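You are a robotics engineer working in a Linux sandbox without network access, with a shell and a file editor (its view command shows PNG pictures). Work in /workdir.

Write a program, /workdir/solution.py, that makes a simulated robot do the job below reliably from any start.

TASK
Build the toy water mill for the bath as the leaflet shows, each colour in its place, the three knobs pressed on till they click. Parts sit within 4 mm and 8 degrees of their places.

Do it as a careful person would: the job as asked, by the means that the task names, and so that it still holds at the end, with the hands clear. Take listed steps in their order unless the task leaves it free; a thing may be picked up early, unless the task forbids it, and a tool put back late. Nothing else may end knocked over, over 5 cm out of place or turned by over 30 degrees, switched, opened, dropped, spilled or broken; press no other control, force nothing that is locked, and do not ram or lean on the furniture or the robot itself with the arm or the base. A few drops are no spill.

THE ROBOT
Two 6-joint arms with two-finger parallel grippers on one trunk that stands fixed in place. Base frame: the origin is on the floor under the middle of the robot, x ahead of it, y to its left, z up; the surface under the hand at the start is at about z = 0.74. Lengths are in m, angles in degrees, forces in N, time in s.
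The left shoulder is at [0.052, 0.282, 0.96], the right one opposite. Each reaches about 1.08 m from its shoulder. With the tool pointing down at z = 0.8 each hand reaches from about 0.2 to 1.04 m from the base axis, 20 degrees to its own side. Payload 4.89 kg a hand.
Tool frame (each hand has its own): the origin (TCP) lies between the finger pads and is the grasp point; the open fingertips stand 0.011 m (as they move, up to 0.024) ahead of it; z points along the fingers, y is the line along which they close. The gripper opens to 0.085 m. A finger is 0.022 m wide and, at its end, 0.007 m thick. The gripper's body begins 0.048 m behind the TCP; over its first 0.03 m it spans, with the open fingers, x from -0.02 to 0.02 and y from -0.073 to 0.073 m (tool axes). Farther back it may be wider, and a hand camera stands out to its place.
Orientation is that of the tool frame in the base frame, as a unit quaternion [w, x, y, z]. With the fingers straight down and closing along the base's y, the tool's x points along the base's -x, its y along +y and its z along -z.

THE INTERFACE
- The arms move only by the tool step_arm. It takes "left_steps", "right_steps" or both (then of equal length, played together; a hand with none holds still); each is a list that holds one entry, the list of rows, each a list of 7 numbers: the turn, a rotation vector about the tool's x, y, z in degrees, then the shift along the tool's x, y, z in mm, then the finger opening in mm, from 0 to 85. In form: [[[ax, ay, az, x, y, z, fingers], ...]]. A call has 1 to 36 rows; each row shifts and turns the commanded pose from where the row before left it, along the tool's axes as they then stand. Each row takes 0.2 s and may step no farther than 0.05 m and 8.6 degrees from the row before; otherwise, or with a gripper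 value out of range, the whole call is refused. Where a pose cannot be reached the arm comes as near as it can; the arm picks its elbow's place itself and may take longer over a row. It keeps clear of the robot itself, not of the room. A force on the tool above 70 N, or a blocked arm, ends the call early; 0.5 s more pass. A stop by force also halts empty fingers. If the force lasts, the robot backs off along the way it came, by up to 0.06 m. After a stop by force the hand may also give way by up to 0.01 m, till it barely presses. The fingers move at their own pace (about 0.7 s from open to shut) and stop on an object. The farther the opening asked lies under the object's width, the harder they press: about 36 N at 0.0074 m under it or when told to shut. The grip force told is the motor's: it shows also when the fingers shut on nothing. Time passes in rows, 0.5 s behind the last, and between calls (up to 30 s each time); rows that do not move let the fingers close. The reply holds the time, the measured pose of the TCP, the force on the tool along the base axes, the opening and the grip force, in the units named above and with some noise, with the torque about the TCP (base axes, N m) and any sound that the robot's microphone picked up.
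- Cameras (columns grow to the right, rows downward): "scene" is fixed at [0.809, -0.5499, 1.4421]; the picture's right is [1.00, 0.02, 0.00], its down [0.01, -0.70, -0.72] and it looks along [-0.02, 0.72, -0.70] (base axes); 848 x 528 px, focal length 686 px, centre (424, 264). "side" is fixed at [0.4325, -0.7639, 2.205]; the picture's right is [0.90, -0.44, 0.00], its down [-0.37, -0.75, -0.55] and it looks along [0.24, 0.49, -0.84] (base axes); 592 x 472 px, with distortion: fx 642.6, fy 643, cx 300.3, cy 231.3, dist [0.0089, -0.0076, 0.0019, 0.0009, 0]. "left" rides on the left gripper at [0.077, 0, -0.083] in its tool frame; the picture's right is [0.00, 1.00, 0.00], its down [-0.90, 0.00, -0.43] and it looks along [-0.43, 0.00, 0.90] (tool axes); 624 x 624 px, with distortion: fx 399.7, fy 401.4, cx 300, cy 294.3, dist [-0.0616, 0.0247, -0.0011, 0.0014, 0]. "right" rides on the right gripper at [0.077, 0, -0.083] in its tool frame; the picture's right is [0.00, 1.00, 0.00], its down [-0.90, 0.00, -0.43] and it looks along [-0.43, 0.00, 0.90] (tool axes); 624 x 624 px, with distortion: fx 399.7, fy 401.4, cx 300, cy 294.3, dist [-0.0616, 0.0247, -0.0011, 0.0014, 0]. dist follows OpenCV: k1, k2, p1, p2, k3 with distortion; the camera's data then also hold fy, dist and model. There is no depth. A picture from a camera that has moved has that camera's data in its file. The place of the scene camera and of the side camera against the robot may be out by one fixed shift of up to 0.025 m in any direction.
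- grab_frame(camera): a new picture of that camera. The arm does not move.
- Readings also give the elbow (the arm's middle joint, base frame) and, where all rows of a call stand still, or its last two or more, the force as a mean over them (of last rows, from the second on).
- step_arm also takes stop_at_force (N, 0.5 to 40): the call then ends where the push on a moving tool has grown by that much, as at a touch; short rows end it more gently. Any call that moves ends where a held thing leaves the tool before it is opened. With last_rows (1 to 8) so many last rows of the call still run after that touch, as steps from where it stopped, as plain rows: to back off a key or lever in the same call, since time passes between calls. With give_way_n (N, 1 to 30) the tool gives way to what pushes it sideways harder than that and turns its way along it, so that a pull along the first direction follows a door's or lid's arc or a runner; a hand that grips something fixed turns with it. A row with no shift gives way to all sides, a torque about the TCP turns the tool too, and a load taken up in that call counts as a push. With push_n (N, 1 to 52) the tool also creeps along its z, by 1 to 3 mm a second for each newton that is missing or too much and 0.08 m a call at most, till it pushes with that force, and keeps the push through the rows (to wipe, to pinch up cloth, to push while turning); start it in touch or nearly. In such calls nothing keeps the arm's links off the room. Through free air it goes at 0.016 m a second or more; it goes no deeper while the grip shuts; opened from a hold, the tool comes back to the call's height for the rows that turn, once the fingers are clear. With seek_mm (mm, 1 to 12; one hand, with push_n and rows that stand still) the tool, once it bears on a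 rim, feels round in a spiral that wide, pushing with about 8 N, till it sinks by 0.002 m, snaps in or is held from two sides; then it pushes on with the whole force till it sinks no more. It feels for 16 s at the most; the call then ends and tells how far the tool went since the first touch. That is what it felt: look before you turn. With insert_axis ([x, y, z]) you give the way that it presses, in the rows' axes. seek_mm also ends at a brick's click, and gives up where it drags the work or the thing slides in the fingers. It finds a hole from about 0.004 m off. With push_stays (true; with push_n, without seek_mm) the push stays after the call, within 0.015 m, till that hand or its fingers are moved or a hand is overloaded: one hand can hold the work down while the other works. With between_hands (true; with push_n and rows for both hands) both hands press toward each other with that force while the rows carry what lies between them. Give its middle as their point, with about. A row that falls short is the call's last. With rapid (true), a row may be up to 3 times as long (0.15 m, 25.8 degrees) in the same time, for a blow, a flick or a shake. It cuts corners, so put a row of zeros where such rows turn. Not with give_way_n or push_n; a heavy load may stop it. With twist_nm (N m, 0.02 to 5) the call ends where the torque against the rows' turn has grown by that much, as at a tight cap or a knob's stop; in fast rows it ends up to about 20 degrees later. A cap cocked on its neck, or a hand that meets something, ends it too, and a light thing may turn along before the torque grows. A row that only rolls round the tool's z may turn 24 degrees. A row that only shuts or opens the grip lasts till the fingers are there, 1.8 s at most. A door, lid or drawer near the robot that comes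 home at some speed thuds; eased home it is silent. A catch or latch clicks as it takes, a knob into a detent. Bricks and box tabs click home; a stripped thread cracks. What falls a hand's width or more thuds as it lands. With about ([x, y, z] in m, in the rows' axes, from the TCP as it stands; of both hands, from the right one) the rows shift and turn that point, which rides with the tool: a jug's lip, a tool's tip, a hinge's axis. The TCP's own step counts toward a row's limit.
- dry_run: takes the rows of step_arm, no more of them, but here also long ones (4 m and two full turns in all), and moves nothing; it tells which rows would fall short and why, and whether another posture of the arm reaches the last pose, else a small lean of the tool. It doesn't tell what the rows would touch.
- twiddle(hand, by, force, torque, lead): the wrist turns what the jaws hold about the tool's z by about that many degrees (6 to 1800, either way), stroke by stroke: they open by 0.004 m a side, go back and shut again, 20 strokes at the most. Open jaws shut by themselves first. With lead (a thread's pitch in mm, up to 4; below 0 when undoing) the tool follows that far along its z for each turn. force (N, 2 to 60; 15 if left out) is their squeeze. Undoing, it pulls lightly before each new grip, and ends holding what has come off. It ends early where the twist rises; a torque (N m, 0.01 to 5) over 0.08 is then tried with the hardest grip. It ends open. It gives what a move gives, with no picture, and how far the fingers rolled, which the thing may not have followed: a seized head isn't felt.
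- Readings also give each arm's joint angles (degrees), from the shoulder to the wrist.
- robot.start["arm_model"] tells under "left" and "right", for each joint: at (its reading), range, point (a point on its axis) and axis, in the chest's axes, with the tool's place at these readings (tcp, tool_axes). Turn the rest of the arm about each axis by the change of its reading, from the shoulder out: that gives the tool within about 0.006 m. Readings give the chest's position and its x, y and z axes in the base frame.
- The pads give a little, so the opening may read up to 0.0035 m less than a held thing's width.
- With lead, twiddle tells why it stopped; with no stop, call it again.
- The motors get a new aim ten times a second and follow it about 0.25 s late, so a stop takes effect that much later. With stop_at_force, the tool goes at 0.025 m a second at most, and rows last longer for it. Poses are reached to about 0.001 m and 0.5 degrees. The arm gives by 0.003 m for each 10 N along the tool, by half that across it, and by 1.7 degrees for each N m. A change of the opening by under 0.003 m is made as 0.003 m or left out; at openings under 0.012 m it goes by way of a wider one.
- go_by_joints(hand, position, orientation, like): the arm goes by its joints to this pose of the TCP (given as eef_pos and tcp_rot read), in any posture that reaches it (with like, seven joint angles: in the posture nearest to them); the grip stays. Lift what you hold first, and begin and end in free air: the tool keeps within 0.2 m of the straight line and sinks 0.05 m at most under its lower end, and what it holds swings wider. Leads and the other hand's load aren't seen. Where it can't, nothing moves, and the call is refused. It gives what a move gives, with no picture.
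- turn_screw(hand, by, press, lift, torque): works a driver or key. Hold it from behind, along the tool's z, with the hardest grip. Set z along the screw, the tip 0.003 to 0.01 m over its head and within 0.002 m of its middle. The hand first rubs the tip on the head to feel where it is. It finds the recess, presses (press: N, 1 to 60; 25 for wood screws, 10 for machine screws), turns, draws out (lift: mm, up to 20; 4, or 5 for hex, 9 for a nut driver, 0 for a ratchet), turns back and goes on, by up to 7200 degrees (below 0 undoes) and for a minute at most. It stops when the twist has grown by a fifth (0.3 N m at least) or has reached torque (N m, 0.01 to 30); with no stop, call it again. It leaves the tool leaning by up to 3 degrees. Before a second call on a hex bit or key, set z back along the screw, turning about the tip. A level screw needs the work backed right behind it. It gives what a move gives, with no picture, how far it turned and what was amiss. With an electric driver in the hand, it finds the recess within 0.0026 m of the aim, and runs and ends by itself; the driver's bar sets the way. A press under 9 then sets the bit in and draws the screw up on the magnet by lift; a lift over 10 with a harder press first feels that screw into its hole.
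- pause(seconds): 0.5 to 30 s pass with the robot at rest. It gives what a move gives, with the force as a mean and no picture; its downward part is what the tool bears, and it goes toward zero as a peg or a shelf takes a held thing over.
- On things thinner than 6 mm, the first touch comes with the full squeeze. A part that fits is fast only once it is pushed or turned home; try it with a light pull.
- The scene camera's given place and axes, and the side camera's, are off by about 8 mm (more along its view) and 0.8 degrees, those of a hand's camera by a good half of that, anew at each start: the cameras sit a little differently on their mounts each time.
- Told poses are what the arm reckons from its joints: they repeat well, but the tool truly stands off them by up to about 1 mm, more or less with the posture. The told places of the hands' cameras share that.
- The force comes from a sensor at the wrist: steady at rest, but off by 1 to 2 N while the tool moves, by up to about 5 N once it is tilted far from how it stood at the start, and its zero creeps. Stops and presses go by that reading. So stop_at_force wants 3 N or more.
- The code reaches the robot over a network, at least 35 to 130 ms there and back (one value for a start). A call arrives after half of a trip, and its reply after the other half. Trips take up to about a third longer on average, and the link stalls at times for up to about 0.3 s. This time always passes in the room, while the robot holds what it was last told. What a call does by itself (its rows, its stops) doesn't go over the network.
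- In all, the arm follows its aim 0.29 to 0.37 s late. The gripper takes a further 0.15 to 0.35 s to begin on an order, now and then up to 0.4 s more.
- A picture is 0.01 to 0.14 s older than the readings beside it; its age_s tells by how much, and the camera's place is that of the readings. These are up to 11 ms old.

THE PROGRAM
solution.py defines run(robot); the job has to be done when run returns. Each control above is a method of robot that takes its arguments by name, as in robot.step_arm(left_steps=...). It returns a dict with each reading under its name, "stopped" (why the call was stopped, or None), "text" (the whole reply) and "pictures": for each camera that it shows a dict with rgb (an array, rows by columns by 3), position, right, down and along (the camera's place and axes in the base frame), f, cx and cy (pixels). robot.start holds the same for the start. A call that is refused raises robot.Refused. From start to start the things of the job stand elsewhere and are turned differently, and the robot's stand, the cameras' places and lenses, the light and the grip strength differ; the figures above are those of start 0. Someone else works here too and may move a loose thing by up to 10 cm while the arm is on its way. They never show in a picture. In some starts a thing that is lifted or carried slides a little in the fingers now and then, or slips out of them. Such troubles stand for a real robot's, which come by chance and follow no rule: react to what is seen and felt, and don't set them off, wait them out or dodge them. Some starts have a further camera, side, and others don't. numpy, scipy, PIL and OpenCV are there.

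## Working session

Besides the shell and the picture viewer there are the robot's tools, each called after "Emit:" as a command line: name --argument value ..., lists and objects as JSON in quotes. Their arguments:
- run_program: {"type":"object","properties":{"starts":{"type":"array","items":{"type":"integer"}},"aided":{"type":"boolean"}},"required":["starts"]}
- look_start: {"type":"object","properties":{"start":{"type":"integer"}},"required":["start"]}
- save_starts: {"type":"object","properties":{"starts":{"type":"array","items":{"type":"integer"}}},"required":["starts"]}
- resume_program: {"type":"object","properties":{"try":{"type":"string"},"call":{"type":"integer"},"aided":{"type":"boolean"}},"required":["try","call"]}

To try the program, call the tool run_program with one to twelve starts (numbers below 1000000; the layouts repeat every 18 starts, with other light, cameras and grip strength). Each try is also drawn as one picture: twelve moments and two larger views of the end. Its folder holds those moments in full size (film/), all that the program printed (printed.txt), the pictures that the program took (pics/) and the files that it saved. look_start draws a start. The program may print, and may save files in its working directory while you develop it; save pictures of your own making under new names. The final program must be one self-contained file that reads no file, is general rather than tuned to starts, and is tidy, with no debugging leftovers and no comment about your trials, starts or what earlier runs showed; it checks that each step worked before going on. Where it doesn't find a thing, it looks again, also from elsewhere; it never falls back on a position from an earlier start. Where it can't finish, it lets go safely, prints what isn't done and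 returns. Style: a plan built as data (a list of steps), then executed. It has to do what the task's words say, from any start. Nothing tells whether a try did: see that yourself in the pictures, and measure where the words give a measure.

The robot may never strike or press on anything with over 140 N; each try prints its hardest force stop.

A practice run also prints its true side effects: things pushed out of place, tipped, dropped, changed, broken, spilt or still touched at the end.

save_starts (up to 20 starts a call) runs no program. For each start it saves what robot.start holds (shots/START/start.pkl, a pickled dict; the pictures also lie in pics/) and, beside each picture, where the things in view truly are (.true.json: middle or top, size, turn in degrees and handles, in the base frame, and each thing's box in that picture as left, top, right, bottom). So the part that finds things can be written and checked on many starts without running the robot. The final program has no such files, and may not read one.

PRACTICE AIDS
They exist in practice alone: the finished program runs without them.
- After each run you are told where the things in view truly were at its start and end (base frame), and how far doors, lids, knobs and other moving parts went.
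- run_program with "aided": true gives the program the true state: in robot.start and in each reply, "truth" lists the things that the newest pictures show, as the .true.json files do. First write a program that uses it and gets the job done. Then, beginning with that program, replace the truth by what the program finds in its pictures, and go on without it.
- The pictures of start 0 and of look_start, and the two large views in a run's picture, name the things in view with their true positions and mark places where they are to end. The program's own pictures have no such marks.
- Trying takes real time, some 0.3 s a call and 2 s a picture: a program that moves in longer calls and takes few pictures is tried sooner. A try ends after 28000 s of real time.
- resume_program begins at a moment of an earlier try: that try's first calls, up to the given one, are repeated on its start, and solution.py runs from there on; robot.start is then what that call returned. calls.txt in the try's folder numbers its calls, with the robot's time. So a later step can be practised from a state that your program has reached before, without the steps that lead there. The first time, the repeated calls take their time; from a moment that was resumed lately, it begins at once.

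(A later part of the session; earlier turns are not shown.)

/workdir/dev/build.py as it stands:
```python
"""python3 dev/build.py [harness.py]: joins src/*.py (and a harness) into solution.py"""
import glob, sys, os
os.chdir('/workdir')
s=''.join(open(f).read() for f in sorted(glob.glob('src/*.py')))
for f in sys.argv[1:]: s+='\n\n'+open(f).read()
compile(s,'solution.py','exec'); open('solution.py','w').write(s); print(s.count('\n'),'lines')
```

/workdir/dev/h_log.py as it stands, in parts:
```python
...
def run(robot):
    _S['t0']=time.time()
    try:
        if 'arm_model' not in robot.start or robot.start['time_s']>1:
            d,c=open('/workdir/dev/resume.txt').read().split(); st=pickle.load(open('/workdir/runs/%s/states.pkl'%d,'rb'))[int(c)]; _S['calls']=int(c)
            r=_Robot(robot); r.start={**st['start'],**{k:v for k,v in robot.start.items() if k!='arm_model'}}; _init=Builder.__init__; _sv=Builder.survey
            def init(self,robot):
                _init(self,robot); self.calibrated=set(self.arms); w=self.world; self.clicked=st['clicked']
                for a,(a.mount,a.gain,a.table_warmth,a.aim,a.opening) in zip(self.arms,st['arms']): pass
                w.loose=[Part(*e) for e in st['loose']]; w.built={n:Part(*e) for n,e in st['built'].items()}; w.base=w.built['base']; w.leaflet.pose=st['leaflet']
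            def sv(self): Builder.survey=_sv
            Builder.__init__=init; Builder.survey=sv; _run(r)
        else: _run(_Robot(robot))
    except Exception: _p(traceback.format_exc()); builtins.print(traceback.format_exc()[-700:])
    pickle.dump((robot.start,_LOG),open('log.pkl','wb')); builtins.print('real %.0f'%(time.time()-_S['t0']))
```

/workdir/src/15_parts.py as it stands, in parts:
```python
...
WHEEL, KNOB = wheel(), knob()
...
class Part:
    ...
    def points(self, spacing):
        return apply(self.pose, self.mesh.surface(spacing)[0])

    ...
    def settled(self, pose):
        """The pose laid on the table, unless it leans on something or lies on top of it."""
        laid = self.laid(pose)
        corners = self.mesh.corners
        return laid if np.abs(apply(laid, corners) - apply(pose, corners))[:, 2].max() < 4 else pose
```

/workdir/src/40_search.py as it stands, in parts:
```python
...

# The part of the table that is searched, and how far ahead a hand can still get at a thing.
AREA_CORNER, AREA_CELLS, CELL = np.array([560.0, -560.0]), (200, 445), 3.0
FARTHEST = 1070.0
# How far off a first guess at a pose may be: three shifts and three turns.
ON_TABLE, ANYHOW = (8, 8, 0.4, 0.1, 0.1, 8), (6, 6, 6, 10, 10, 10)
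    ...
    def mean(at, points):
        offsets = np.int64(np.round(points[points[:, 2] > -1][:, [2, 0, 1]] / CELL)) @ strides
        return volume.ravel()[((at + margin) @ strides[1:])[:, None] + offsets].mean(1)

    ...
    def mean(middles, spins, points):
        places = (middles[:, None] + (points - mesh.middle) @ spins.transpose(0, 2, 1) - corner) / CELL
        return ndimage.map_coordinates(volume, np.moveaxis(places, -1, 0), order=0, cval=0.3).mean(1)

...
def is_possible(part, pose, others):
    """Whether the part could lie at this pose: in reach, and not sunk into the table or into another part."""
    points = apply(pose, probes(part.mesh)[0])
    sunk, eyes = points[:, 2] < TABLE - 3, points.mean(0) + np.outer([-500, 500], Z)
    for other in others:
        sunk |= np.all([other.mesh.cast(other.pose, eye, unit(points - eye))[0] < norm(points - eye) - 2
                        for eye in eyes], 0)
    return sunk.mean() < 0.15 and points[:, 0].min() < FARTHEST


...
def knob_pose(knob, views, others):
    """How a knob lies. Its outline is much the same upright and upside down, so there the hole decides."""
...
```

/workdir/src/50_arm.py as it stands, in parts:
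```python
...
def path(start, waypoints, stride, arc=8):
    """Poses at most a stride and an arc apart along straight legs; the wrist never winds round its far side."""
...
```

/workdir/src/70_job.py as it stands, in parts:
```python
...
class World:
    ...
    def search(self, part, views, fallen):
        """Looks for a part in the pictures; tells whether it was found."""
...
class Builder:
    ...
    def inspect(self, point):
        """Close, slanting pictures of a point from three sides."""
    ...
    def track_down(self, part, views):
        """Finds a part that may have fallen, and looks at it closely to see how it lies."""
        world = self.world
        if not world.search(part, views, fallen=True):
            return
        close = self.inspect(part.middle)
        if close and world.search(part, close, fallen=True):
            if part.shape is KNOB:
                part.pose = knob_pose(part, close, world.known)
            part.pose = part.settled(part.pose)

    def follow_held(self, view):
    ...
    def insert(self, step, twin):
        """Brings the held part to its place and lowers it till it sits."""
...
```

View /workdir/view/a.png

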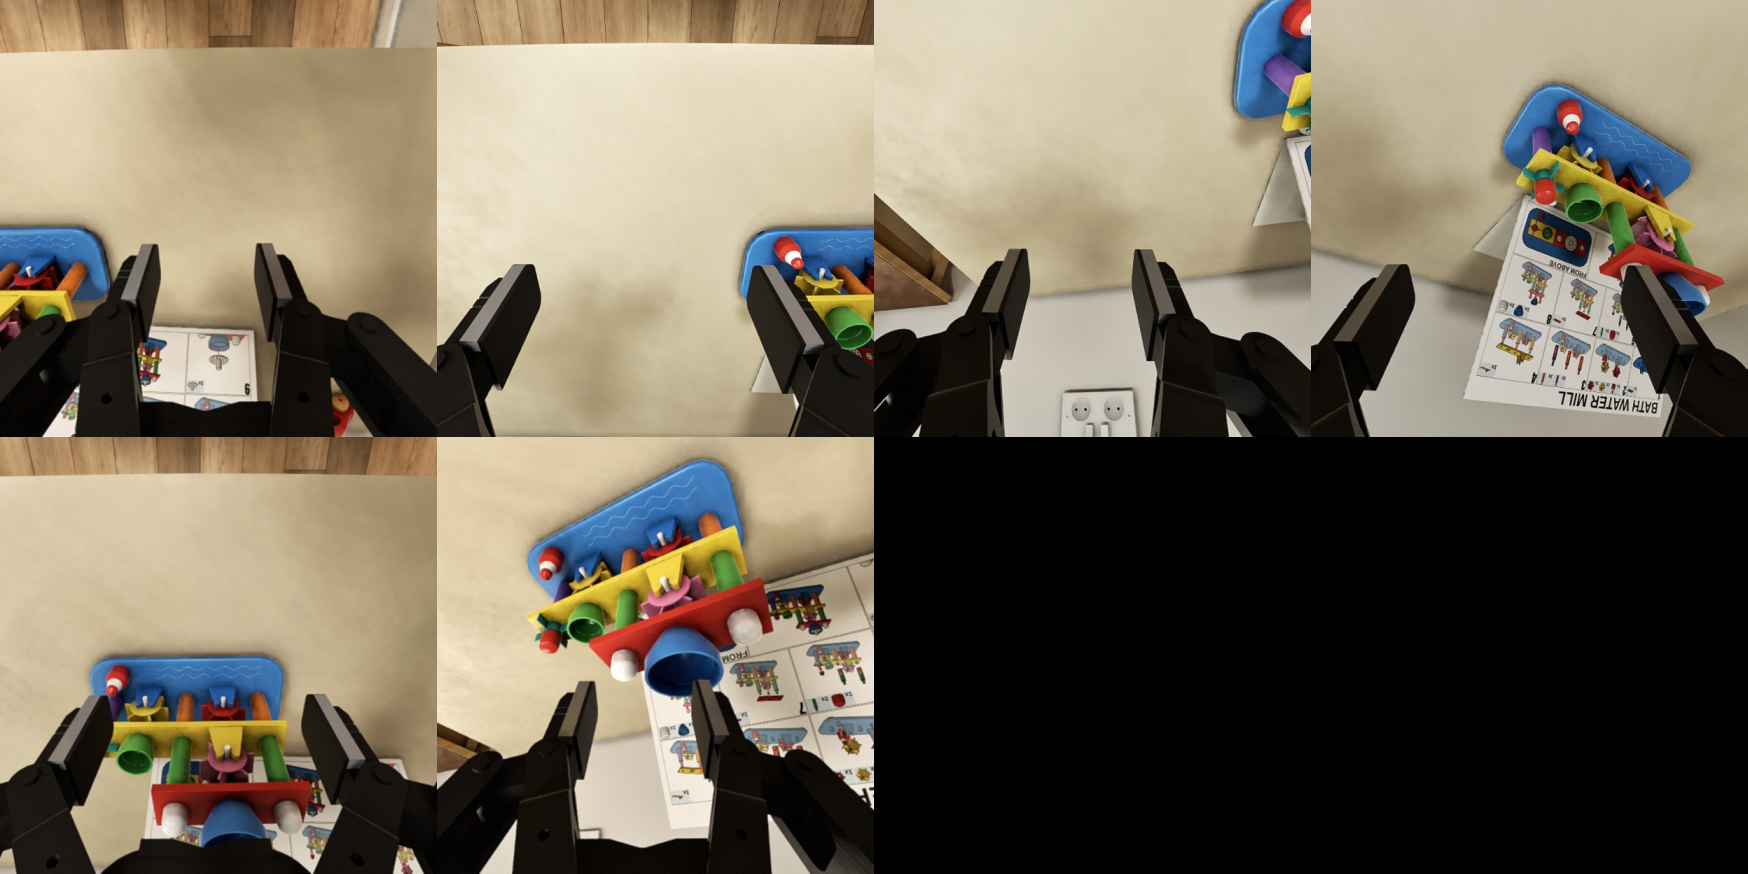

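```bash
cd /workdir && cat > /tmp/e1.py <<'EOF'
import sys; sys.path.insert(0,'/workdir/dev'); from ed import *
sub('40_search',[('''# The part of the table that is searched, and how far ahead a hand can still get at a thing.
AREA_CORNER, AREA_CELLS, CELL = np.array([560.0, -560.0]), (200, 445), 3.0
FARTHEST = 1070.0
''','''# The area that is searched, and the span from the table's front edge to as far ahead as a hand can get at a thing.
AREA_CORNER, AREA_CELLS, CELL = np.array([560.0, -560.0]), (200, 445), 3.0
NEAREST, FARTHEST = 580.0, 1085.0
'''),
("and points[:, 0].min() < FARTHEST\n","and NEAREST < points[:, 0].mean() < FARTHEST\n")])
sub('70_job',[('''        """Finds a part that may have fallen, and looks at it closely to see how it lies."""
        world = self.world
        if not world.search(part, views, fallen=True):
            return
        close = self.inspect(part.middle)
        if close and world.search(part, close, fallen=True):
            if part.shape is KNOB:
                part.pose = knob_pose(part, close, world.known)
            part.pose = part.settled(part.pose)
''','''        """Finds a part that may have fallen and sees from close by how it lies. Pictures of a false find join views."""
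        world = self.world
        for _ in range(2):
            close = world.search(part, views, fallen=True) and self.inspect(part.middle)
            if not close:
                return
            if world.search(part, close, fallen=True):
                part.pose = part.settled(knob_pose(part, close, world.known) if part.shape is KNOB else part.pose)
                return
            views += close
''')])
EOF
python3 /tmp/e1.py; python3 dev/build.py dev/h_log.py; awk 'length>120' src/*.py; cat dev/summ.py; cat dev/h_drop.py
```

```text
2203 lines
# summary of runs: per insertion the number of tries and the stop heights
import sys,re,glob
for d in sorted(sum((glob.glob('/workdir/runs/%s*'%a) for a in sys.argv[1:]),[])):
    out=[]; name=None; ins=False
    for l in open(d+'/out.txt'):
        if l.startswith('PERFORM'): name=''.join(w[0] for w in l.split(' call')[0].split()[1:-1])+l.split(' call')[0].split()[-1][:3]
        elif l.startswith('INSERT'): ins=True; out.append([name])
        elif l.startswith(('RELEASE','PRINT','PUT_DOWN')):
            ins=False
            if l.startswith('PUT_DOWN'): out.append(['[put]'])
            if l.startswith('PRINT') and 'is built' not in l: out.append(['\n   !'+l[6:].strip()[:90]+'\n  '])
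        elif l.startswith(('SHOVE','MAKE_WAY')): out.append([l.split()[0]])
        elif l.startswith('FORCED'): out.append(['\n  DROP'+l[11:].split(' row')[0]])
        elif l.startswith('   at '): out.append([l.strip()])
        elif 'SLID' in l: out.append(['[slid %s]'%' '.join(l.split('d [')[1].split(']')[0].split()[2::2])]) if not ins else out[-1].append('[slid %s]'%' '.join(l.split('d [')[1].split(']')[0].split()[2::2]))
        elif 'heard' in l: out.append(['<%s>'%l.split('heard: ')[1].split()[0]]) if not ins else out[-1].append('<%s>'%l.split('heard: ')[1].split()[0])
        elif ins and re.search(r' n\d+ 5 ',l) and 'g-p' in l:
            out[-1].append('%.1f'%(-2-float(l.split('g-p [')[1].split(']')[0].split()[2])))
    print(d.split('/')[-1],' '.join(e[0]+(':'+','.join(e[1:]) if e[1:] else '') for e in out))
# development harness: lets go of carried things at random, to practise the recovery (goes after h_log.py)
_RNG=np.random.default_rng(); _D=dict(hold=None,left=None,n=0); _P_DROP=0.3; _MAX_DROPS=10; _ONLY={'red knob':0.6,'white knob':0.5,'short bridge':0.5,'long bridge':0.5,'sieve':0.3,'large funnel':0.3}
_sa=_Robot.step_arm
def _step(s,**k):
    b=_S['b']; h=b and b.hold
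    if h is not _D['hold']:
        p=_P_DROP if _ONLY is None else _ONLY.get(h.part.kind,0) if h else 0
        _D['hold']=h; _D['left']=int(_RNG.uniform(4,40)) if h and _RNG.random()<p and _D['n']<_MAX_DROPS and _D.get('kinds',[]).count(h.part.kind)<(3 if 'white' in h.part.kind else 2) else None
    key=[a for a in k if a.endswith('_steps')][0]; rows=k[key][0]
    if h and _D['left'] is not None and key.startswith(h.arm.side) and len(rows)>1:
        if _D['left']>=len(rows): _D['left']-=len(rows)
        else:
            i=_D['left']; _D['left']=None; _D['n']+=1; w=rows[-1][6]; wide=min(85.,w+24)
            rows=[r[:6]+[wide if j>=i else w] for j,r in enumerate(rows[:i+3])]; _D['kinds']=_D.get('kinds',[])+[h.part.kind]
            _p('FORCED DROP',h.part.kind,'row',i)
            r=_sa(s,**{key:[rows]}); s.r.pause(seconds=1.5); _S['calls']+=1
            z=apply(h.pose,h.part.mesh.middle); _p('   at',np.array(r[h.arm.side+'_eef_pos'])*1000)
            r=dict(_sa(s,**{key:[[[0.]*6+[w]]]})); r['stopped']='forced'; return r
    return _sa(s,**k)
_Robot.step_arm=_step
```

Emit:
run_program --starts '[20,36,37,39,40,41,42,43]'

```text
start 20: the program ran to its end; ended at 1101 s after 452 calls; force stops 0; side effects: none; picture: runs/017_start20/film.png
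truly, at the start (base frame, m): water mill base middle [0.87, 0.15, 0.768], turned -90.0 degrees; orange mill pillar middle [0.84, 0.347, 0.789], turned -82.0 degrees; green mill pillar middle [0.921, -0.025, 0.786], turned -100.0 degrees; orange mill pillar middle [0.896, 0.36, 0.789], turned -98.0 degrees; green mill pillar middle [0.873, -0.052, 0.786], turned -108.0 degrees; purple mill pillar middle [0.906, 0.418, 0.794], turned -102.0 degrees; red paddle wheel middle [0.922, 0.489, 0.766], turned -116.0 degrees; yellow paddle wheel middle [0.667, 0.323, 0.766], turned -102.0 degrees; pink paddle wheel middle [0.906, -0.16, 0.766], turned -90.0 degrees; long mill bridge middle [0.66, 0.133, 0.765], turned -100.0 degrees; short mill bridge middle [0.744, -0.162, 0.744], turned -83.0 degrees; mill spinner middle [0.773, -0.029, 0.747], turned -97.0 degrees; small mill funnel middle [0.824, -0.12, 0.758], turned -107.0 degrees; large mill funnel middle [0.771, 0.342, 0.762], turned -72.0 degrees; mill sieve middle [0.711, 0.473, 0.753], turned -52.0 degrees; toy buoy middle [0.761, 0.044, 0.763], turned -122.0 degrees
truly, at the end (base frame, m): water mill base middle [0.869, 0.152, 0.768], turned -90.0 degrees; orange mill pillar middle [0.87, 0.252, 0.803], turned -149.0 degrees; green mill pillar middle [0.87, 0.252, 0.882], turned -146.0 degrees; orange mill pillar middle [0.87, 0.152, 0.803], turned 147.0 degrees; green mill pillar middle [0.869, 0.152, 0.882], turned -126.0 degrees; purple mill pillar middle [0.869, 0.051, 0.808], turned -157.0 degrees; red paddle wheel middle [0.87, 0.202, 0.788], turned 90.0 degrees; yellow paddle wheel middle [0.869, 0.102, 0.788], turned -90.0 degrees; pink paddle wheel middle [0.871, 0.202, 0.87], turned -90.0 degrees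; long mill bridge middle [0.87, 0.152, 0.853], turned -90.0 degrees; short mill bridge middle [0.87, 0.203, 0.914], turned -91.0 degrees; mill spinner middle [0.869, 0.051, 0.843], turned -90.0 degrees; small mill funnel middle [0.87, 0.102, 0.846], turned -153.0 degrees; large mill funnel middle [0.869, 0.203, 0.932], turned -137.0 degrees; mill sieve middle [0.869, 0.204, 0.957], turned -73.0 degrees; toy buoy middle [0.825, 0.063, 0.778], turned -145.0 degrees
Trouble: the long bridge isn't where it was
Trouble: the long bridge isn't where it was
Trouble: the long bridge isn't where it was
Trouble: the long bridge isn't where it was
The water mill is built.
real 1113

start 36: the program ran to its end; ended at 1601 s after 618 calls; force stops 0; side effects: none; picture: runs/017_start36/film.png
truly, at the start (base frame, m): water mill base middle [0.853, 0.146, 0.768], turned -90.0 degrees; orange mill pillar middle [0.851, 0.35, 0.789], turned -66.0 degrees; green mill pillar middle [0.94, -0.03, 0.786], turned -74.0 degrees; orange mill pillar middle [0.953, 0.3, 0.789], turned -78.0 degrees; green mill pillar middle [0.884, -0.067, 0.786], turned -88.0 degrees; purple mill pillar middle [0.932, 0.388, 0.794], turned -98.0 degrees; red paddle wheel middle [0.799, 0.481, 0.766], turned -112.0 degrees; yellow paddle wheel middle [0.665, 0.347, 0.766], turned -59.0 degrees; pink paddle wheel middle [0.93, -0.156, 0.766], turned -97.0 degrees; long mill bridge middle [0.664, 0.147, 0.765], turned -79.0 degrees; short mill bridge middle [0.675, -0.113, 0.744], turned -89.0 degrees; mill spinner middle [0.752, -0.044, 0.747], turned -77.0 degrees; small mill funnel middle [0.769, -0.127, 0.758], turned -69.0 degrees; large mill funnel middle [0.78, 0.344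, 0.762], turned -96.0 degrees; mill sieve middle [0.691, 0.439, 0.753], turned -93.0 degrees; toy buoy middle [0.75, 0.068, 0.763], turned -80.0 degrees
truly, at the end (base frame, m): water mill base middle [0.852, 0.147, 0.768], turned -90.0 degrees; orange mill pillar middle [0.851, 0.247, 0.803], turned -125.0 degrees; green mill pillar middle [0.851, 0.247, 0.883], turned -17.0 degrees; orange mill pillar middle [0.852, 0.147, 0.803], turned -154.0 degrees; green mill pillar middle [0.97, 0.136, 0.751], turned -87.0 degrees; purple mill pillar middle [0.853, 0.047, 0.808], turned 175.0 degrees; red paddle wheel middle [0.852, 0.196, 0.788], turned -90.0 degrees; yellow paddle wheel middle [0.852, 0.097, 0.788], turned -90.0 degrees; pink paddle wheel middle [0.851, 0.197, 0.87], turned -89.0 degrees; long mill bridge middle [0.852, 0.147, 0.853], turned -89.0 degrees; short mill bridge middle [0.854, 0.333, 0.752], turned -92.0 degrees; mill spinner middle [0.853, 0.047, 0.843], turned -91.0 degrees; small mill funnel middle [0.853, 0.096, 0.846], turned -104.0 degrees; large mill funnel middle [0.78, 0.344, 0.762], turned -96.0 degrees; mill sieve middle [0.691, 0.439, 0.753], turned -93.0 degrees; toy buoy middle [0.808, 0.058, 0.778], turned -62.0 degrees
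Trouble: the left white knob isn't seen at its place
Trouble: the short bridge isn't where it was
Trouble: the green pillar couldn't be grasped as it lay
Trouble: the green pillar couldn't be grasped as it lay
Trouble: the green pillar couldn't be grasped as it lay
Trouble: the green pillar couldn't be grasped as it lay
Trouble: the green pillar couldn't be grasped as it lay
Trouble: the green pillar couldn't be grasped as it lay
Trouble: the green pillar couldn't be grasped as it lay
Trouble: the green pillar couldn't be grasped as it lay
Trouble: the green pillar couldn't be grasped as it lay
Trouble: the green pillar couldn't be grasped as it lay
Not done: middle green pillar, short bridge, left white knob, middle white knob, large funnel, sieve
real 1472

start 37: the program ran to its end; ended at 727 s after 334 calls; force stops 0; side effects: none; picture: runs/017_start37/film.png
truly, at the start (base frame, m): water mill base middle [0.884, 0.16, 0.768], turned -89.0 degrees; orange mill pillar middle [0.873, 0.326, 0.789], turned -97.0 degrees; green mill pillar middle [0.935, -0.021, 0.786], turned -117.0 degrees; orange mill pillar middle [0.99, 0.356, 0.789], turned -73.0 degrees; green mill pillar middle [0.83, -0.038, 0.786], turned -103.0 degrees; purple mill pillar middle [0.888, 0.442, 0.794], turned -60.0 degrees; red paddle wheel middle [0.786, 0.461, 0.766], turned -85.0 degrees; yellow paddle wheel middle [0.653, 0.339, 0.766], turned -100.0 degrees; pink paddle wheel middle [0.917, -0.095, 0.766], turned -108.0 degrees; long mill bridge middle [0.665, 0.158, 0.765], turned -83.0 degrees; short mill bridge middle [0.681, -0.072, 0.744], turned -105.0 degrees; mill spinner middle [0.767, -0.03, 0.747], turned -91.0 degrees; small mill funnel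 middle [0.824, -0.15, 0.758], turned -73.0 degrees; large mill funnel middle [0.787, 0.352, 0.762], turned -70.0 degrees; mill sieve middle [0.652, 0.439, 0.753], turned -56.0 degrees; toy buoy middle [0.787, 0.053, 0.763], turned -96.0 degrees
truly, at the end (base frame, m): water mill base middle [0.883, 0.16, 0.768], turned -89.0 degrees; orange mill pillar middle [0.882, 0.261, 0.803], turned -161.0 degrees; green mill pillar middle [0.882, 0.261, 0.882], turned -105.0 degrees; orange mill pillar middle [0.883, 0.16, 0.803], turned -149.0 degrees; green mill pillar middle [0.883, 0.16, 0.882], turned -160.0 degrees; purple mill pillar middle [0.885, 0.061, 0.808], turned -137.0 degrees; red paddle wheel middle [0.882, 0.21, 0.788], turned -89.0 degrees; yellow paddle wheel middle [0.884, 0.111, 0.788], turned -89.0 degrees; pink paddle wheel middle [0.883, 0.211, 0.87], turned -89.0 degrees; long mill bridge middle [0.883, 0.161, 0.853], turned -89.0 degrees; short mill bridge middle [0.882, 0.211, 0.914], turned -89.0 degrees; mill spinner middle [0.884, 0.06, 0.843], turned -89.0 degrees; small mill funnel middle [0.884, 0.11, 0.846], turned -99.0 degrees; large mill funnel middle [0.881, 0.211, 0.932], turned -129.0 degrees; mill sieve middle [0.881, 0.211, 0.957], turned -68.0 degrees; toy buoy middle [0.84, 0.072, 0.778], turned -64.0 degrees
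The water mill is built.
real 773

start 39: the program ran to its end; ended at 737 s after 345 calls; force stops 0; side effects: none; picture: runs/017_start39/film.png
truly, at the start (base frame, m): water mill base middle [0.894, 0.134, 0.768], turned -91.0 degrees; orange mill pillar middle [0.837, 0.352, 0.789], turned -87.0 degrees; green mill pillar middle [0.928, -0.047, 0.786], turned -98.0 degrees; orange mill pillar middle [0.901, 0.303, 0.789], turned -92.0 degrees; green mill pillar middle [0.875, -0.054, 0.786], turned -88.0 degrees; purple mill pillar middle [0.965, 0.375, 0.794], turned -89.0 degrees; red paddle wheel middle [0.873, 0.455, 0.766], turned -110.0 degrees; yellow paddle wheel middle [0.657, 0.324, 0.766], turned -76.0 degrees; pink paddle wheel middle [0.985, -0.144, 0.766], turned -90.0 degrees; long mill bridge middle [0.669, 0.141, 0.765], turned -76.0 degrees; short mill bridge middle [0.677, -0.127, 0.744], turned -102.0 degrees; mill spinner middle [0.815, -0.052, 0.747], turned -90.0 degrees; small mill funnel middle [0.785, -0.131, 0.758], turned -113.0 degrees; large mill funnel middle [0.776, 0.305, 0.762], turned -76.0 degrees; mill sieve middle [0.788, 0.456, 0.753], turned -111.0 degrees; toy buoy middle [0.766, 0.023, 0.763], turned -84.0 degrees
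truly, at the end (base frame, m): water mill base middle [0.893, 0.134, 0.768], turned -91.0 degrees; orange mill pillar middle [0.893, 0.135, 0.803], turned -138.0 degrees; green mill pillar middle [0.896, 0.234, 0.882], turned -130.0 degrees; orange mill pillar middle [0.895, 0.235, 0.803], turned -165.0 degrees; green mill pillar middle [0.893, 0.135, 0.882], turned -149.0 degrees; purple mill pillar middle [0.891, 0.034, 0.808], turned -148.0 degrees; red paddle wheel middle [0.894, 0.185, 0.788], turned -91.0 degrees; yellow paddle wheel middle [0.892, 0.084, 0.788], turned -91.0 degrees; pink paddle wheel middle [0.894, 0.183, 0.87], turned -91.0 degrees; long mill bridge middle [0.893, 0.134, 0.853], turned -91.0 degrees; short mill bridge middle [0.895, 0.185, 0.914], turned -92.0 degrees; mill spinner middle [0.891, 0.034, 0.843], turned -91.0 degrees; small mill funnel middle [0.892, 0.083, 0.846], turned -143.0 degrees; large mill funnel middle [0.894, 0.185, 0.932], turned -137.0 degrees; mill sieve middle [0.894, 0.185, 0.957], turned -130.0 degrees; toy buoy middle [0.847, 0.047, 0.778], turned -34.0 degrees
The water mill is built.
real 841

start 40: the program ran to its end; ended at 842 s after 373 calls; force stops 0; side effects: none; picture: runs/017_start40/film.png
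truly, at the start (base frame, m): water mill base middle [0.874, 0.141, 0.768], turned -90.0 degrees; orange mill pillar middle [0.871, 0.336, 0.789], turned -73.0 degrees; green mill pillar middle [0.988, -0.043, 0.786], turned -68.0 degrees; orange mill pillar middle [0.926, 0.331, 0.789], turned -75.0 degrees; green mill pillar middle [0.864, -0.051, 0.786], turned -128.0 degrees; purple mill pillar middle [0.912, 0.386, 0.794], turned -105.0 degrees; red paddle wheel middle [0.81, 0.471, 0.766], turned -114.0 degrees; yellow paddle wheel middle [0.685, 0.321, 0.766], turned -87.0 degrees; pink paddle wheel middle [0.967, -0.16, 0.766], turned -98.0 degrees; long mill bridge middle [0.665, 0.13, 0.765], turned -96.0 degrees; short mill bridge middle [0.672, -0.125, 0.744], turned -97.0 degrees; mill spinner middle [0.779, -0.045, 0.747], turned -74.0 degrees; small mill funnel middle [0.796, -0.143, 0.758], turned -102.0 degrees; large mill funnel middle [0.786, 0.332, 0.762], turned -91.0 degrees; mill sieve middle [0.667, 0.46, 0.753], turned -76.0 degrees; toy buoy middle [0.767, 0.032, 0.763], turned -109.0 degrees
truly, at the end (base frame, m): water mill base middle [0.874, 0.141, 0.768], turned -90.0 degrees; orange mill pillar middle [0.873, 0.242, 0.803], turned -132.0 degrees; green mill pillar middle [0.874, 0.141, 0.882], turned -53.0 degrees; orange mill pillar middle [0.874, 0.141, 0.803], turned -87.0 degrees; green mill pillar middle [0.874, 0.242, 0.882], turned -117.0 degrees; purple mill pillar middle [0.875, 0.041, 0.808], turned -170.0 degrees; red paddle wheel middle [0.874, 0.191, 0.788], turned -90.0 degrees; yellow paddle wheel middle [0.874, 0.091, 0.788], turned -89.0 degrees; pink paddle wheel middle [0.874, 0.191, 0.87], turned -90.0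 degrees; long mill bridge middle [0.874, 0.141, 0.853], turned -90.0 degrees; short mill bridge middle [0.874, 0.192, 0.914], turned -90.0 degrees; mill spinner middle [0.875, 0.041, 0.843], turned -89.0 degrees; small mill funnel middle [0.874, 0.091, 0.846], turned -139.0 degrees; large mill funnel middle [0.874, 0.192, 0.932], turned -153.0 degrees; mill sieve middle [0.874, 0.192, 0.957], turned -90.0 degrees; toy buoy middle [0.83, 0.053, 0.778], turned -111.0 degrees
Trouble: the left hand met something on its way down
The water mill is built.
real 897

start 41: the program ran to its end; ended at 742 s after 336 calls; force stops 0; side effects: none; picture: runs/017_start41/film.png
truly, at the start (base frame, m): water mill base middle [0.908, 0.146, 0.768], turned -81.0 degrees; orange mill pillar middle [0.855, 0.343, 0.789], turned -129.0 degrees; green mill pillar middle [0.941, -0.062, 0.786], turned -78.0 degrees; orange mill pillar middle [0.988, 0.33, 0.789], turned -123.0 degrees; green mill pillar middle [0.831, -0.054, 0.786], turned -95.0 degrees; purple mill pillar middle [0.985, 0.418, 0.794], turned -122.0 degrees; red paddle wheel middle [0.893, 0.479, 0.766], turned -89.0 degrees; yellow paddle wheel middle [0.694, 0.32, 0.766], turned -76.0 degrees; pink paddle wheel middle [0.928, -0.168, 0.766], turned -95.0 degrees; long mill bridge middle [0.685, 0.146, 0.765], turned -91.0 degrees; short mill bridge middle [0.694, -0.105, 0.744], turned -102.0 degrees; mill spinner middle [0.775, -0.035, 0.747], turned -90.0 degrees; small mill funnel middle [0.842, -0.136, 0.758], turned -91.0 degrees; large mill funnel middle [0.779, 0.361, 0.762], turned -79.0 degrees; mill sieve middle [0.641, 0.434, 0.753], turned -97.0 degrees; toy buoy middle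 [0.744, 0.037, 0.763], turned -91.0 degrees
truly, at the end (base frame, m): water mill base middle [0.907, 0.146, 0.768], turned -81.0 degrees; orange mill pillar middle [0.892, 0.245, 0.803], turned 165.0 degrees; green mill pillar middle [0.908, 0.147, 0.882], turned -94.0 degrees; orange mill pillar middle [0.908, 0.146, 0.803], turned 178.0 degrees; green mill pillar middle [0.892, 0.245, 0.882], turned -142.0 degrees; purple mill pillar middle [0.923, 0.047, 0.808], turned -170.0 degrees; red paddle wheel middle [0.9, 0.196, 0.788], turned -81.0 degrees; yellow paddle wheel middle [0.914, 0.096, 0.788], turned -81.0 degrees; pink paddle wheel middle [0.901, 0.195, 0.87], turned -81.0 degrees; long mill bridge middle [0.908, 0.146, 0.853], turned -81.0 degrees; short mill bridge middle [0.9, 0.196, 0.914], turned -81.0 degrees; mill spinner middle [0.923, 0.047, 0.843], turned -81.0 degrees; small mill funnel middle [0.916, 0.096, 0.846], turned -99.0 degrees; large mill funnel middle [0.9, 0.197, 0.932], turned -133.0 degrees; mill sieve middle [0.899, 0.196, 0.957], turned -119.0 degrees; toy buoy middle [0.878, 0.052, 0.778], turned -55.0 degrees
The water mill is built.
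real 803

start 42: the program ran to its end; ended at 1997 s after 684 calls; force stops 0; side effects: none; picture: runs/017_start42/film.png
truly, at the start (base frame, m): water mill base middle [0.86, 0.144, 0.768], turned -89.0 degrees; orange mill pillar middle [0.881, 0.341, 0.789], turned -93.0 degrees; green mill pillar middle [0.996, -0.042, 0.786], turned -112.0 degrees; orange mill pillar middle [1.016, 0.32, 0.789], turned -107.0 degrees; green mill pillar middle [0.908, -0.066, 0.786], turned -63.0 degrees; purple mill pillar middle [0.903, 0.405, 0.794], turned -95.0 degrees; red paddle wheel middle [0.924, 0.477, 0.766], turned -106.0 degrees; yellow paddle wheel middle [0.695, 0.345, 0.766], turned -88.0 degrees; pink paddle wheel middle [0.937, -0.136, 0.766], turned -66.0 degrees; long mill bridge middle [0.691, 0.165, 0.765], turned -95.0 degrees; short mill bridge middle [0.663, -0.051, 0.744], turned -101.0 degrees; mill spinner middle [0.758, -0.051, 0.747], turned -82.0 degrees; small mill funnel middle [0.799, -0.142, 0.758], turned -121.0 degrees; large mill funnel middle [0.79, 0.377, 0.762], turned -91.0 degrees; mill sieve middle [0.698, 0.45, 0.753], turned -68.0 degrees; toy buoy middle [0.858, -0.039, 0.763], turned -88.0 degrees
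truly, at the end (base frame, m): water mill base middle [0.861, 0.144, 0.768], turned -89.0 degrees; orange mill pillar middle [0.86, 0.244, 0.803], turned -146.0 degrees; green mill pillar middle [0.86, 0.143, 0.882], turned -67.0 degrees; orange mill pillar middle [0.86, 0.144, 0.803], turned -167.0 degrees; green mill pillar middle [0.86, 0.244, 0.882], turned -77.0 degrees; purple mill pillar middle [0.861, 0.044, 0.808], turned 180.0 degrees; red paddle wheel middle [0.859, 0.193, 0.788], turned 91.0 degrees; yellow paddle wheel middle [0.86, 0.093, 0.788], turned -89.0 degrees; pink paddle wheel middle [0.861, 0.193, 0.87], turned -89.0 degrees; long mill bridge middle [0.861, 0.143, 0.853], turned -90.0 degrees; short mill bridge middle [0.86, 0.194, 0.914], turned -90.0 degrees; mill spinner middle [0.861, 0.044, 0.843], turned -90.0 degrees; small mill funnel middle [0.862, 0.093, 0.846], turned -145.0 degrees; large mill funnel middle [0.86, 0.193, 0.932], turned -89.0 degrees; mill sieve middle [0.86, 0.193, 0.957], turned -84.0 degrees; toy buoy middle [0.817, 0.055, 0.778], turned -80.0 degrees
Trouble: the long bridge slipped out of the fingers
Trouble: the long bridge couldn't be grasped as it lay
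Trouble: no long bridge is found
Trouble: the long bridge couldn't be grasped as it lay
Trouble: the short bridge slipped out of the fingers
Trouble: the left white knob isn't seen over its place
Trouble: the large funnel isn't seen over its place
Trouble: the large funnel slipped out of the fingers
The water mill is built.
real 1890

start 43: the program ran to its end; ended at 873 s after 379 calls; force stops 0; side effects: none; picture: runs/017_start43/film.png
truly, at the start (base frame, m): water mill base middle [0.919, 0.154, 0.768], turned -87.0 degrees; orange mill pillar middle [0.849, 0.338, 0.789], turned -60.0 degrees; green mill pillar middle [0.923, -0.052, 0.786], turned -107.0 degrees; orange mill pillar middle [0.874, 0.383, 0.789], turned -81.0 degrees; green mill pillar middle [0.873, -0.048, 0.786], turned -81.0 degrees; purple mill pillar middle [1.014, 0.325, 0.794], turned -126.0 degrees; red paddle wheel middle [0.876, 0.454, 0.766], turned -96.0 degrees; yellow paddle wheel middle [0.66, 0.339, 0.766], turned -109.0 degrees; pink paddle wheel middle [0.912, -0.132, 0.766], turned -64.0 degrees; long mill bridge middle [0.662, 0.166, 0.765], turned -93.0 degrees; short mill bridge middle [0.706, -0.051, 0.744], turned -91.0 degrees; mill spinner middle [0.808, -0.045, 0.747], turned -81.0 degrees; small mill funnel middle [0.828, -0.122, 0.758], turned -108.0 degrees; large mill funnel middle [0.76, 0.302, 0.762], turned -109.0 degrees; mill sieve middle [0.758, 0.421, 0.753], turned -57.0 degrees; toy buoy middle [0.741, 0.056, 0.763], turned -55.0 degrees
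truly, at the end (base frame, m): water mill base middle [0.917, 0.156, 0.768], turned -87.0 degrees; orange mill pillar middle [0.911, 0.256, 0.803], turned -131.0 degrees; green mill pillar middle [0.917, 0.157, 0.882], turned -144.0 degrees; orange mill pillar middle [0.917, 0.156, 0.803], turned -151.0 degrees; green mill pillar middle [0.911, 0.255, 0.882], turned 10.0 degrees; purple mill pillar middle [0.923, 0.056, 0.808], turned 174.0 degrees; red paddle wheel middle [0.914, 0.205, 0.788], turned -87.0 degrees; yellow paddle wheel middle [0.919, 0.106, 0.788], turned -86.0 degrees; pink paddle wheel middle [0.913, 0.206, 0.87], turned -86.0 degrees; long mill bridge middle [0.917, 0.156, 0.853], turned -86.0 degrees; short mill bridge middle [0.914, 0.206, 0.914], turned -87.0 degrees; mill spinner middle [0.923, 0.056, 0.843], turned -86.0 degrees; small mill funnel middle [0.921, 0.106, 0.846], turned -131.0 degrees; large mill funnel middle [0.914, 0.207, 0.932], turned -149.0 degrees; mill sieve middle [0.913, 0.207, 0.957], turned -87.0 degrees; toy buoy middle [0.878, 0.065, 0.778], turned 6.0 degrees
Trouble: the red wheel isn't between the fingers
The water mill is built.
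real 978
```

```bash
cd /workdir; python3 dev/summ.py 017; n=$(grep -n "PERFORM left white knob" runs/017_start36/out.txt | head -1 | cut -d: -f1); sed -n "$((n-25)),$((n+75))p" runs/017_start36/out.txt | cut -c1-190
```

```text
017_start20 rwhe:0.0 ywhe:0.3 buo:-0.1 lopil:-0.5 mopil:-0.2 ppil:-0.1 
   !Trouble: the long bridge isn't where it was
   
   !Trouble: the long bridge isn't where it was
   
   !Trouble: the long bridge isn't where it was
   
   !Trouble: the long bridge isn't where it was
   lbri:-0.7 pwhe:0.2 spi:-0.2 sfun:-1.3 rkno:2.2 <snap> lgpil:-0.1 mgpil:0.2 sbri:0.0 lwkno:1.4 <snap> mwkno:1.2 <snap> lfun:-1.7 sie:0.3
017_start36 rwhe:0.0 ywhe:0.2 buo:0.0 lopil:-0.4 mopil:-0.3 ppil:-0.2 lbri:-0.2 [put] pwhe:[slid -2.22 -0.34],0.1 spi:-0.1 sfun:0.3 rkno:2.1 <snap> lgpil:0.3 mgpil:-0.2 sbri:-0.4 lwkno:-1.9 <thud> 
   !Trouble: the left white knob isn't seen at its place
   [put] [put] lgpil:50.1,34.2,16.1,0.3 
   !Trouble: the short bridge isn't where it was
   MAKE_WAY SHOVE <thud> 
   !Trouble: the green pillar couldn't be grasped as it lay
   MAKE_WAY SHOVE 
   !Trouble: the green pillar couldn't be grasped as it lay
   MAKE_WAY SHOVE 
   !Trouble: the green pillar couldn't be grasped as it lay
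   MAKE_WAY SHOVE 
   !Trouble: the green pillar couldn't be grasped as it lay
   MAKE_WAY SHOVE 
   !Trouble: the green pillar couldn't be grasped as it lay
   MAKE_WAY SHOVE 
   !Trouble: the green pillar couldn't be grasped as it lay
   MAKE_WAY SHOVE 
   !Trouble: the green pillar couldn't be grasped as it lay
   MAKE_WAY SHOVE 
   !Trouble: the green pillar couldn't be grasped as it lay
   MAKE_WAY SHOVE 
   !Trouble: the green pillar couldn't be grasped as it lay
   MAKE_WAY SHOVE 
   !Trouble: the green pillar couldn't be grasped as it lay
   
   !Not done: middle green pillar, short bridge, left white knob, middle white knob, large fun
  
017_start37 rwhe:-0.6 ywhe:-0.8 buo:-0.3 lopil:0.0 mopil:0.1 ppil:-0.6 lbri:-0.6 [put] [slid -6.43 0.09] pwhe:-0.6 spi:-0.5 sfun:-0.3 rkno:1.6 <snap> lgpil:-0.5 mgpil:0.2 sbri:-0.8 lwkno:1.7 <snap> mwkno:1.6 <snap> lfun:-0.5 sie:0.2
017_start39 rwhe:-0.4 ywhe:-0.1 buo:-0.1 lopil:0.1 mopil:-0.8 ppil:-0.3 lbri:-0.5 [put] pwhe:-0.5 spi:-0.5 sfun:0.2 rkno:1.6 <snap> lgpil:-0.1 mgpil:-0.3 sbri:-0.4 lwkno:1.7 <snap> mwkno:1.7 <snap> lfun:-0.2 sie:0.1
017_start40 rwhe:0.4 ywhe:0.5 buo:0.2 lopil:-0.2 mopil:-0.3 ppil:-0.1 lbri:-0.1 [put] pwhe:0.2 spi:-0.2 sfun:0.2 rkno:2.3 <snap> lgpil:0.2 mgpil:0.1 
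   !Trouble: the left hand met something on its way down
   sbri:0.1 lwkno:1.7 <snap> mwkno:1.7 <snap> lfun:0.4 sie:0.5
017_start41 rwhe:0.2 ywhe:0.1 buo:-0.8 lopil:-0.4 mopil:-0.6 ppil:-0.3 lbri:0.0 [put] pwhe:0.1 spi:-0.2 sfun:0.2 rkno:1.9 <snap> lgpil:0.0 mgpil:0.0 sbri:-0.2 lwkno:1.4 <snap> mwkno:1.6 <snap> lfun:0.1 sie:0.4
017_start42 rwhe:-0.2 ywhe:-0.1 buo:0.1 lopil:-0.1 mopil:-0.6 ppil:-0.3 lbri 
   !Trouble: the long bridge slipped out of the fingers
   MAKE_WAY SHOVE 
   !Trouble: the long bridge couldn't be grasped as it lay
   
   !Trouble: no long bridge is found
   MAKE_WAY SHOVE 
   !Trouble: the long bridge couldn't be grasped as it lay
   lbri:-0.6 pwhe:[slid -1.81 -3.04],0.0 spi:-0.5 sfun:0.3 rkno:2.4 <snap> lgpil:-0.1 mgpil:-0.5 sbri 
   !Trouble: the short bridge slipped out of the fingers
   sbri:0.0 lwkno:[slid -10.2 0.73] 
   !Trouble: the left white knob isn't seen over its place
   [put] lwkno:1.7 <snap> mwkno:1.7 <snap> lfun 
   !Trouble: the large funnel isn't seen over its place
   [put] lfun 
   !Trouble: the large funnel slipped out of the fingers
   lfun:0.5 sie:0.4
017_start43 
   !Trouble: the red wheel isn't between the fingers
   rwhe:-0.2 ywhe:-0.1 buo:0.0 lopil:12.6,-0.8 mopil:-0.6 ppil:0.2 lbri:-0.5 [put] pwhe:-0.5 spi:-0.5 sfun:0.0 rkno:1.6 <snap> lgpil:0.1 mgpil:-0.6 sbri:-0.5 lwkno:1.7 <snap> mwkno:1.6 <snap> lfun:-0.3 sie:0.3
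  #241 LOOK left pic 77
    fit short bridge v1 211/274 cov 0.96 at [ 675.4 -113.8  743.5] d [-0.39 -1.19 -0.55  0.05 -0.   -0.  ] 
  #242 t545 l n1  [ 675.2 -112.8  762.4] F [-0.03, 0.48, 1.0] w 49.9 
INSERT  real 563
  #243 t547 l n9  [ 675.2 -112.5  784.6] F [0.43, 0.44, -0.45] w 49.9  g-p [ 0.5 -0.1  0.5]
  #244 t552 l n23  [851.6 198.6 971. ] F [0.16, 0.64, -0.19] w 49.9  g-p [-0.3 -0.3  1.2]
  #245 LOOK left pic 78
    held short bridge 217/224 d [-0.02  0.72  0.19 -0.04 -0.05  0.12] 
    fit base v1 77/77 cov 0.00 at [852.2 147.  768. ] d [-0.06 -0.2   0.03  0.01  0.   -0.08] 
    fit green pillar v1 3/10 cov 0.00 at [851.2 246.7 882.9] d [ 0.27 -0.02  0.   -0.01  0.01  0.  ] 
    fit green pillar v1 14/14 cov 0.87 at [852.1 147.3 883. ] d [ 0.4   0.04  0.   -0.    0.03  0.  ] 
  #246 t554 l n4 6 [852.  197.7 962.2] F [0.28, 0.54, -0.15] w 49.9  g-p [-0.3 -0.3 -0.1]
  #247 LOOK left pic 79
    held short bridge 213/222 d [ 0.    0.04  0.1   0.05 -0.01  0.02] 
    fit base v1 76/76 cov 0.00 at [852.6 147.  768. ] d [ 0.39  0.02  0.04  0.01 -0.    0.11] 
    fit green pillar v2 9/23 cov 0.00 at [851.6 246.9 882.9] d [ 0.15  0.17 -0.    0.    0.02  0.  ] 
    fit green pillar v2 30/30 cov 0.83 at [852.3 147.2 883. ] d [-0.2  -0.09 -0.   -0.    0.04 -0.  ] 
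  #248 t556 l n4  [851.6 197.7 955.3] F [0.22, 0.6, 0.04] w 49.9  g-p [ 0.4 -0.3  0.7]
  #249 t561 l n19 5 [852.2 197.4 932.1] F [-0.36, 0.52, 3.26] w 49.9  g-p [-0.2  0.  -1.6]
RELEASE  real 579
  #250 t562 l n1  [852.2 197.4 930.1] F [0.13, 0.61, 1.54] w 58.0 
  #251 t564 l n9  [851.8 197.3 956.4] F [-0.17, 0.82, 0.15] w 58.0  g-p [0.2 0.1 0.9]
  #252 LOOK left pic 80
    fit base v1 207/209 cov 0.82 at [852.3 147.1 768. ] d [-0.23  0.04  0.01  0.    0.   -0.01] 
    check short bridge True v1 100/195 cov 0.81 off [ 1.91 -0.76 -1.19] 
PERFORM left white knob call 252 real 584
TAKE white knob left cost 2.4 w 22 bite 7 7/-8>7/0 real 585
  #253 t569 l n17  [753.8 177.  877.7] F [0.49, 0.8, -0.1] w 34.0  g-p [0.7 0.2 1.1]
  #254 LOOK left pic 81
    fit white knob v1 39/44 cov 1.00 at [756.9 176.5 750.4] d [ 0.14 -0.39  0.01 -0.   -0.   -2.57] 
  #255 t575 l n7 6 [754.1 177.  767.3] F [0.27, 0.41, 0.12] w 34.0  g-p [ 0.6 -0.1 -0.2]
  #256 LOOK left pic 82
    fit white knob v1 40/60 cov 0.81 at [756.7 176.3 750.4] d [-0.18 -0.23 -0.02 -0.    0.   -0.12] 
  #257 t577 l n1  [754.1 177.  767.4] F [0.28, 0.35, 0.2] w 22.1 
INSERT  real 594
  #258 t580 l n9  [754.8 177.3 851.8] F [0.23, 0.9, 0.08] w 22.1  g-p [-0.1 -0.4 -0.4]
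  #259 t583 l n12  [848.5 247.2 976.9] F [0.33, 0.24, -0.18] w 22.1  g-p [ 0.1 -0.2 -0.2]
  #260 LOOK left pic 83
    held white knob 9/17 d [-0.09 -0.04 -0.06 -0.01  0.03  0.  ] 
    fit base v1 152/158 cov 0.95 at [852. 147. 768.] d [-0.3  -0.08 -0.01 -0.    0.    0.01] 
    fit green pillar v1 2/38 cov 0.00 at [851.4 246.2 882.8] d [ 0.32 -0.71  0.   -0.05 -0.02  0.  ] 
  #261 t584 l n4 6 [848.7 246.5 967.5] F [0.37, 0.48, 0.33] w 22.1  g-p [-0.  -0.2 -0.8]
  #262 LOOK left pic 84
    held white knob 12/17 d [-0.03 -0.02 -0.04  0.01 -0.01 -0.01] 
    fit base v1 153/158 cov 0.95 at [852.  147.1 768. ] d [-0.06  0.17  0.   -0.    0.   -0.06] 
    fit green pillar v2 3/70 cov 0.00 at [851.5 246.2 882.9] d [ 0.07 -0.15  0.   -0.01 -0.    0.  ] 
  #263 t586 l n4  [849.  246.5 960.9] F [0.19, 0.62, 0.19] w 22.1  g-p [-0.2 -0.2 -0.1]
  #264 t590 l n14 5 [849.2 246.4 943.5] F [0.12, 0.56, 0.2] w 22.1  g-p [-0.4 -0.1 -0.1]
RELEASE  real 607
  #265 t591 l n1  [849.3 246.5 943.5] F [0.16, 0.51, 0.34] w 30.0 heard: thud
  #266 t593 l n9  [849.3 246.7 981.4] F [0.44, 0.77, -0.13] w 30.0  g-p [-0.5 -0.4  0.4]
  #267 LOOK left pic 85
    fit base v1 147/158 cov 0.94 at [852. 147. 768.] d [ 0.05 -0.1  -0.01 -0.   -0.    0.09] 
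    check left white knob False v1 1/38 cov 0.12 off [ 0.28  0.08 -1.93] 
INSPECT  real 611
  #268 t595 l n5  [ 800.6  245.9 1035.3] F [0.05, 0.67, -0.07] w 85.2  g-p [ 0.2  0.4 -0.1]
  #269 LOOK left pic 86
  #270 t600 l n22  [ 872.6  200.8 1046.3] F [0.51, 0.16, 0.23] w 85.2  g-p [0.1 0.2 0.2]
  #271 LOOK left pic 87
  #272 t608 l n33  [ 872.7  279.2 1039.9] F [0.2, -0.7, 0.9] w 85.2 
  #273 t610 l n8  [ 872.8  292.  1038.5] F [0.0, 0.12, 0.08] w 85.2  g-p [ 0.  -0.1 -0.1]
  #274 LOOK left pic 88
    check left white knob False v3 2/83 cov 0.22 off [ 0.28  0.08 -1.93] 
PRINT Trouble: the left white knob isn't seen at its place
SURVEY  real 621
  #275 t615 l n22  [709.9 170.  990.2] F [0.44, 0.1, -0.13] w 85.2  g-p [ 0.1  0.  -0.2]
  #276 LOOK left pic 89
  #277 t618 l n8  [ 810.1  190.1 1019.2] F [0.07, 0.31, -0.87] w 45.1  g-p [-0.1 -0.1  0.8]
  #278 LOOK left pic 90
  #279 t621 l n11  [ 809.1  390.5 1020.3] F [0.2, 1.33, -0.01] w 85.2  g-p [ 0.9 -0.5 -0.3]
  #280 LOOK left pic 91
  #281 t623 l n8  [700.3 429.6 990.5] F [-0.09, 0.35, 0.5] w 45.1  g-p [-0.3  0.4 -0.5]
  #282 LOOK left pic 92
  #283 t626 l n11  [ 519.8  500.1 1038.8] F [0.52, 0.42, 0.12] w 45.1  g-p [ 0.2 -0.1  1.2]
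  #284 t631 r n20  [ 699.3 -129.4  990.3] F [-0.84, -0.14, 0.25] w 85.2  g-p [ 0.7 -0.6 -0.3]
  #285 LOOK right pic 93
  #286 t633 r n8  [ 809.7 -150.8 1020. ] F [-0.62, 0.16, -0.67] w 45.1  g-p [0.3 0.8 0. ]
  #287 LOOK right pic 94
  #288 t636 r n10  [ 800.7  -29.4 1019.8] F [-0.7, -0.09, -0.69] w 85.2  g-p [-0.7 -0.6  0.2]
  #289 LOOK right pic 95
    fit base v7 760/765 cov 0.94 at [852.2 147.2 767.9] d [ 0.24  0.13 -0.12  0.    0.01 -0.15] 
    check red wheel True v7 64/77 cov 0.79 off [-0.02 -0.53  0.11] 
    check yellow wheel True v7 50/51 cov 0.92 off [-0.37 -0.64  0.33] 
    check buoy True v7 133/133 cov 0.58 off [ 0.01 -0.5   0.18] 
    check left orange pillar True v7 111/116 cov 0.55 off [ 0.11 -0.31  0.71] 
    check middle orange pillar True v7 76/77 cov 0.54 off [-0.63 -0.51  0.9 ] 
    check purple pillar True v7 86/94 cov 0.78 off [0.79 0.61 0.49] 
    check long bridge True v7 471/506 cov 0.87 off [0.13 0.27 0.05] 
    check pink wheel True v7 50/65 cov 0.55 off [-0.52 -0.65  0.45] 
    check spinner True v7 71/76 cov 0.39 off [-0.2  -0.37  0.4 ] 
    check small funnel True v7 80/83 cov 0.80 off [ 0.28 -0.8  -0.58] 
    check red knob True v7 75/78 cov 0.83 off [-0.65 -0.31  1.29] 
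    check left green pillar False v7 4/171 cov 0.00 off [ 0.11 -0.65  0.35] 
INSPECT  real 641
  #290 t644 r n26  [ 518.7 -479.5 1040. ] F [-1.01, -0.14, 0.11] w 85.2  g-p [ 1.3 -0.5  0. ]
  #291 t649 l n20  [801.4 246.1 991.5] F [0.11, 0.19, -0.46] w 85.2  g-p [-0.2  0.1 -0. ]
  #292 LOOK left pic 96
  #293 t654 l n22  [ 872.7  200.2 1002.3] F [-0.17, 0.48, 0.46] w 85.2  g-p [0.3 0.7 0.4]
  #294 LOOK left pic 97
  #295 t662 l n33  [873.2 280.  993.3] F [0.0, -0.7, -0.1] w 85.2 
  #296 t664 l n8  [873.7 292.4 991.4] F [-0.22, 0.33, 0.22] w 85.2  g-p [-0.4 -0.2  0.1]
```

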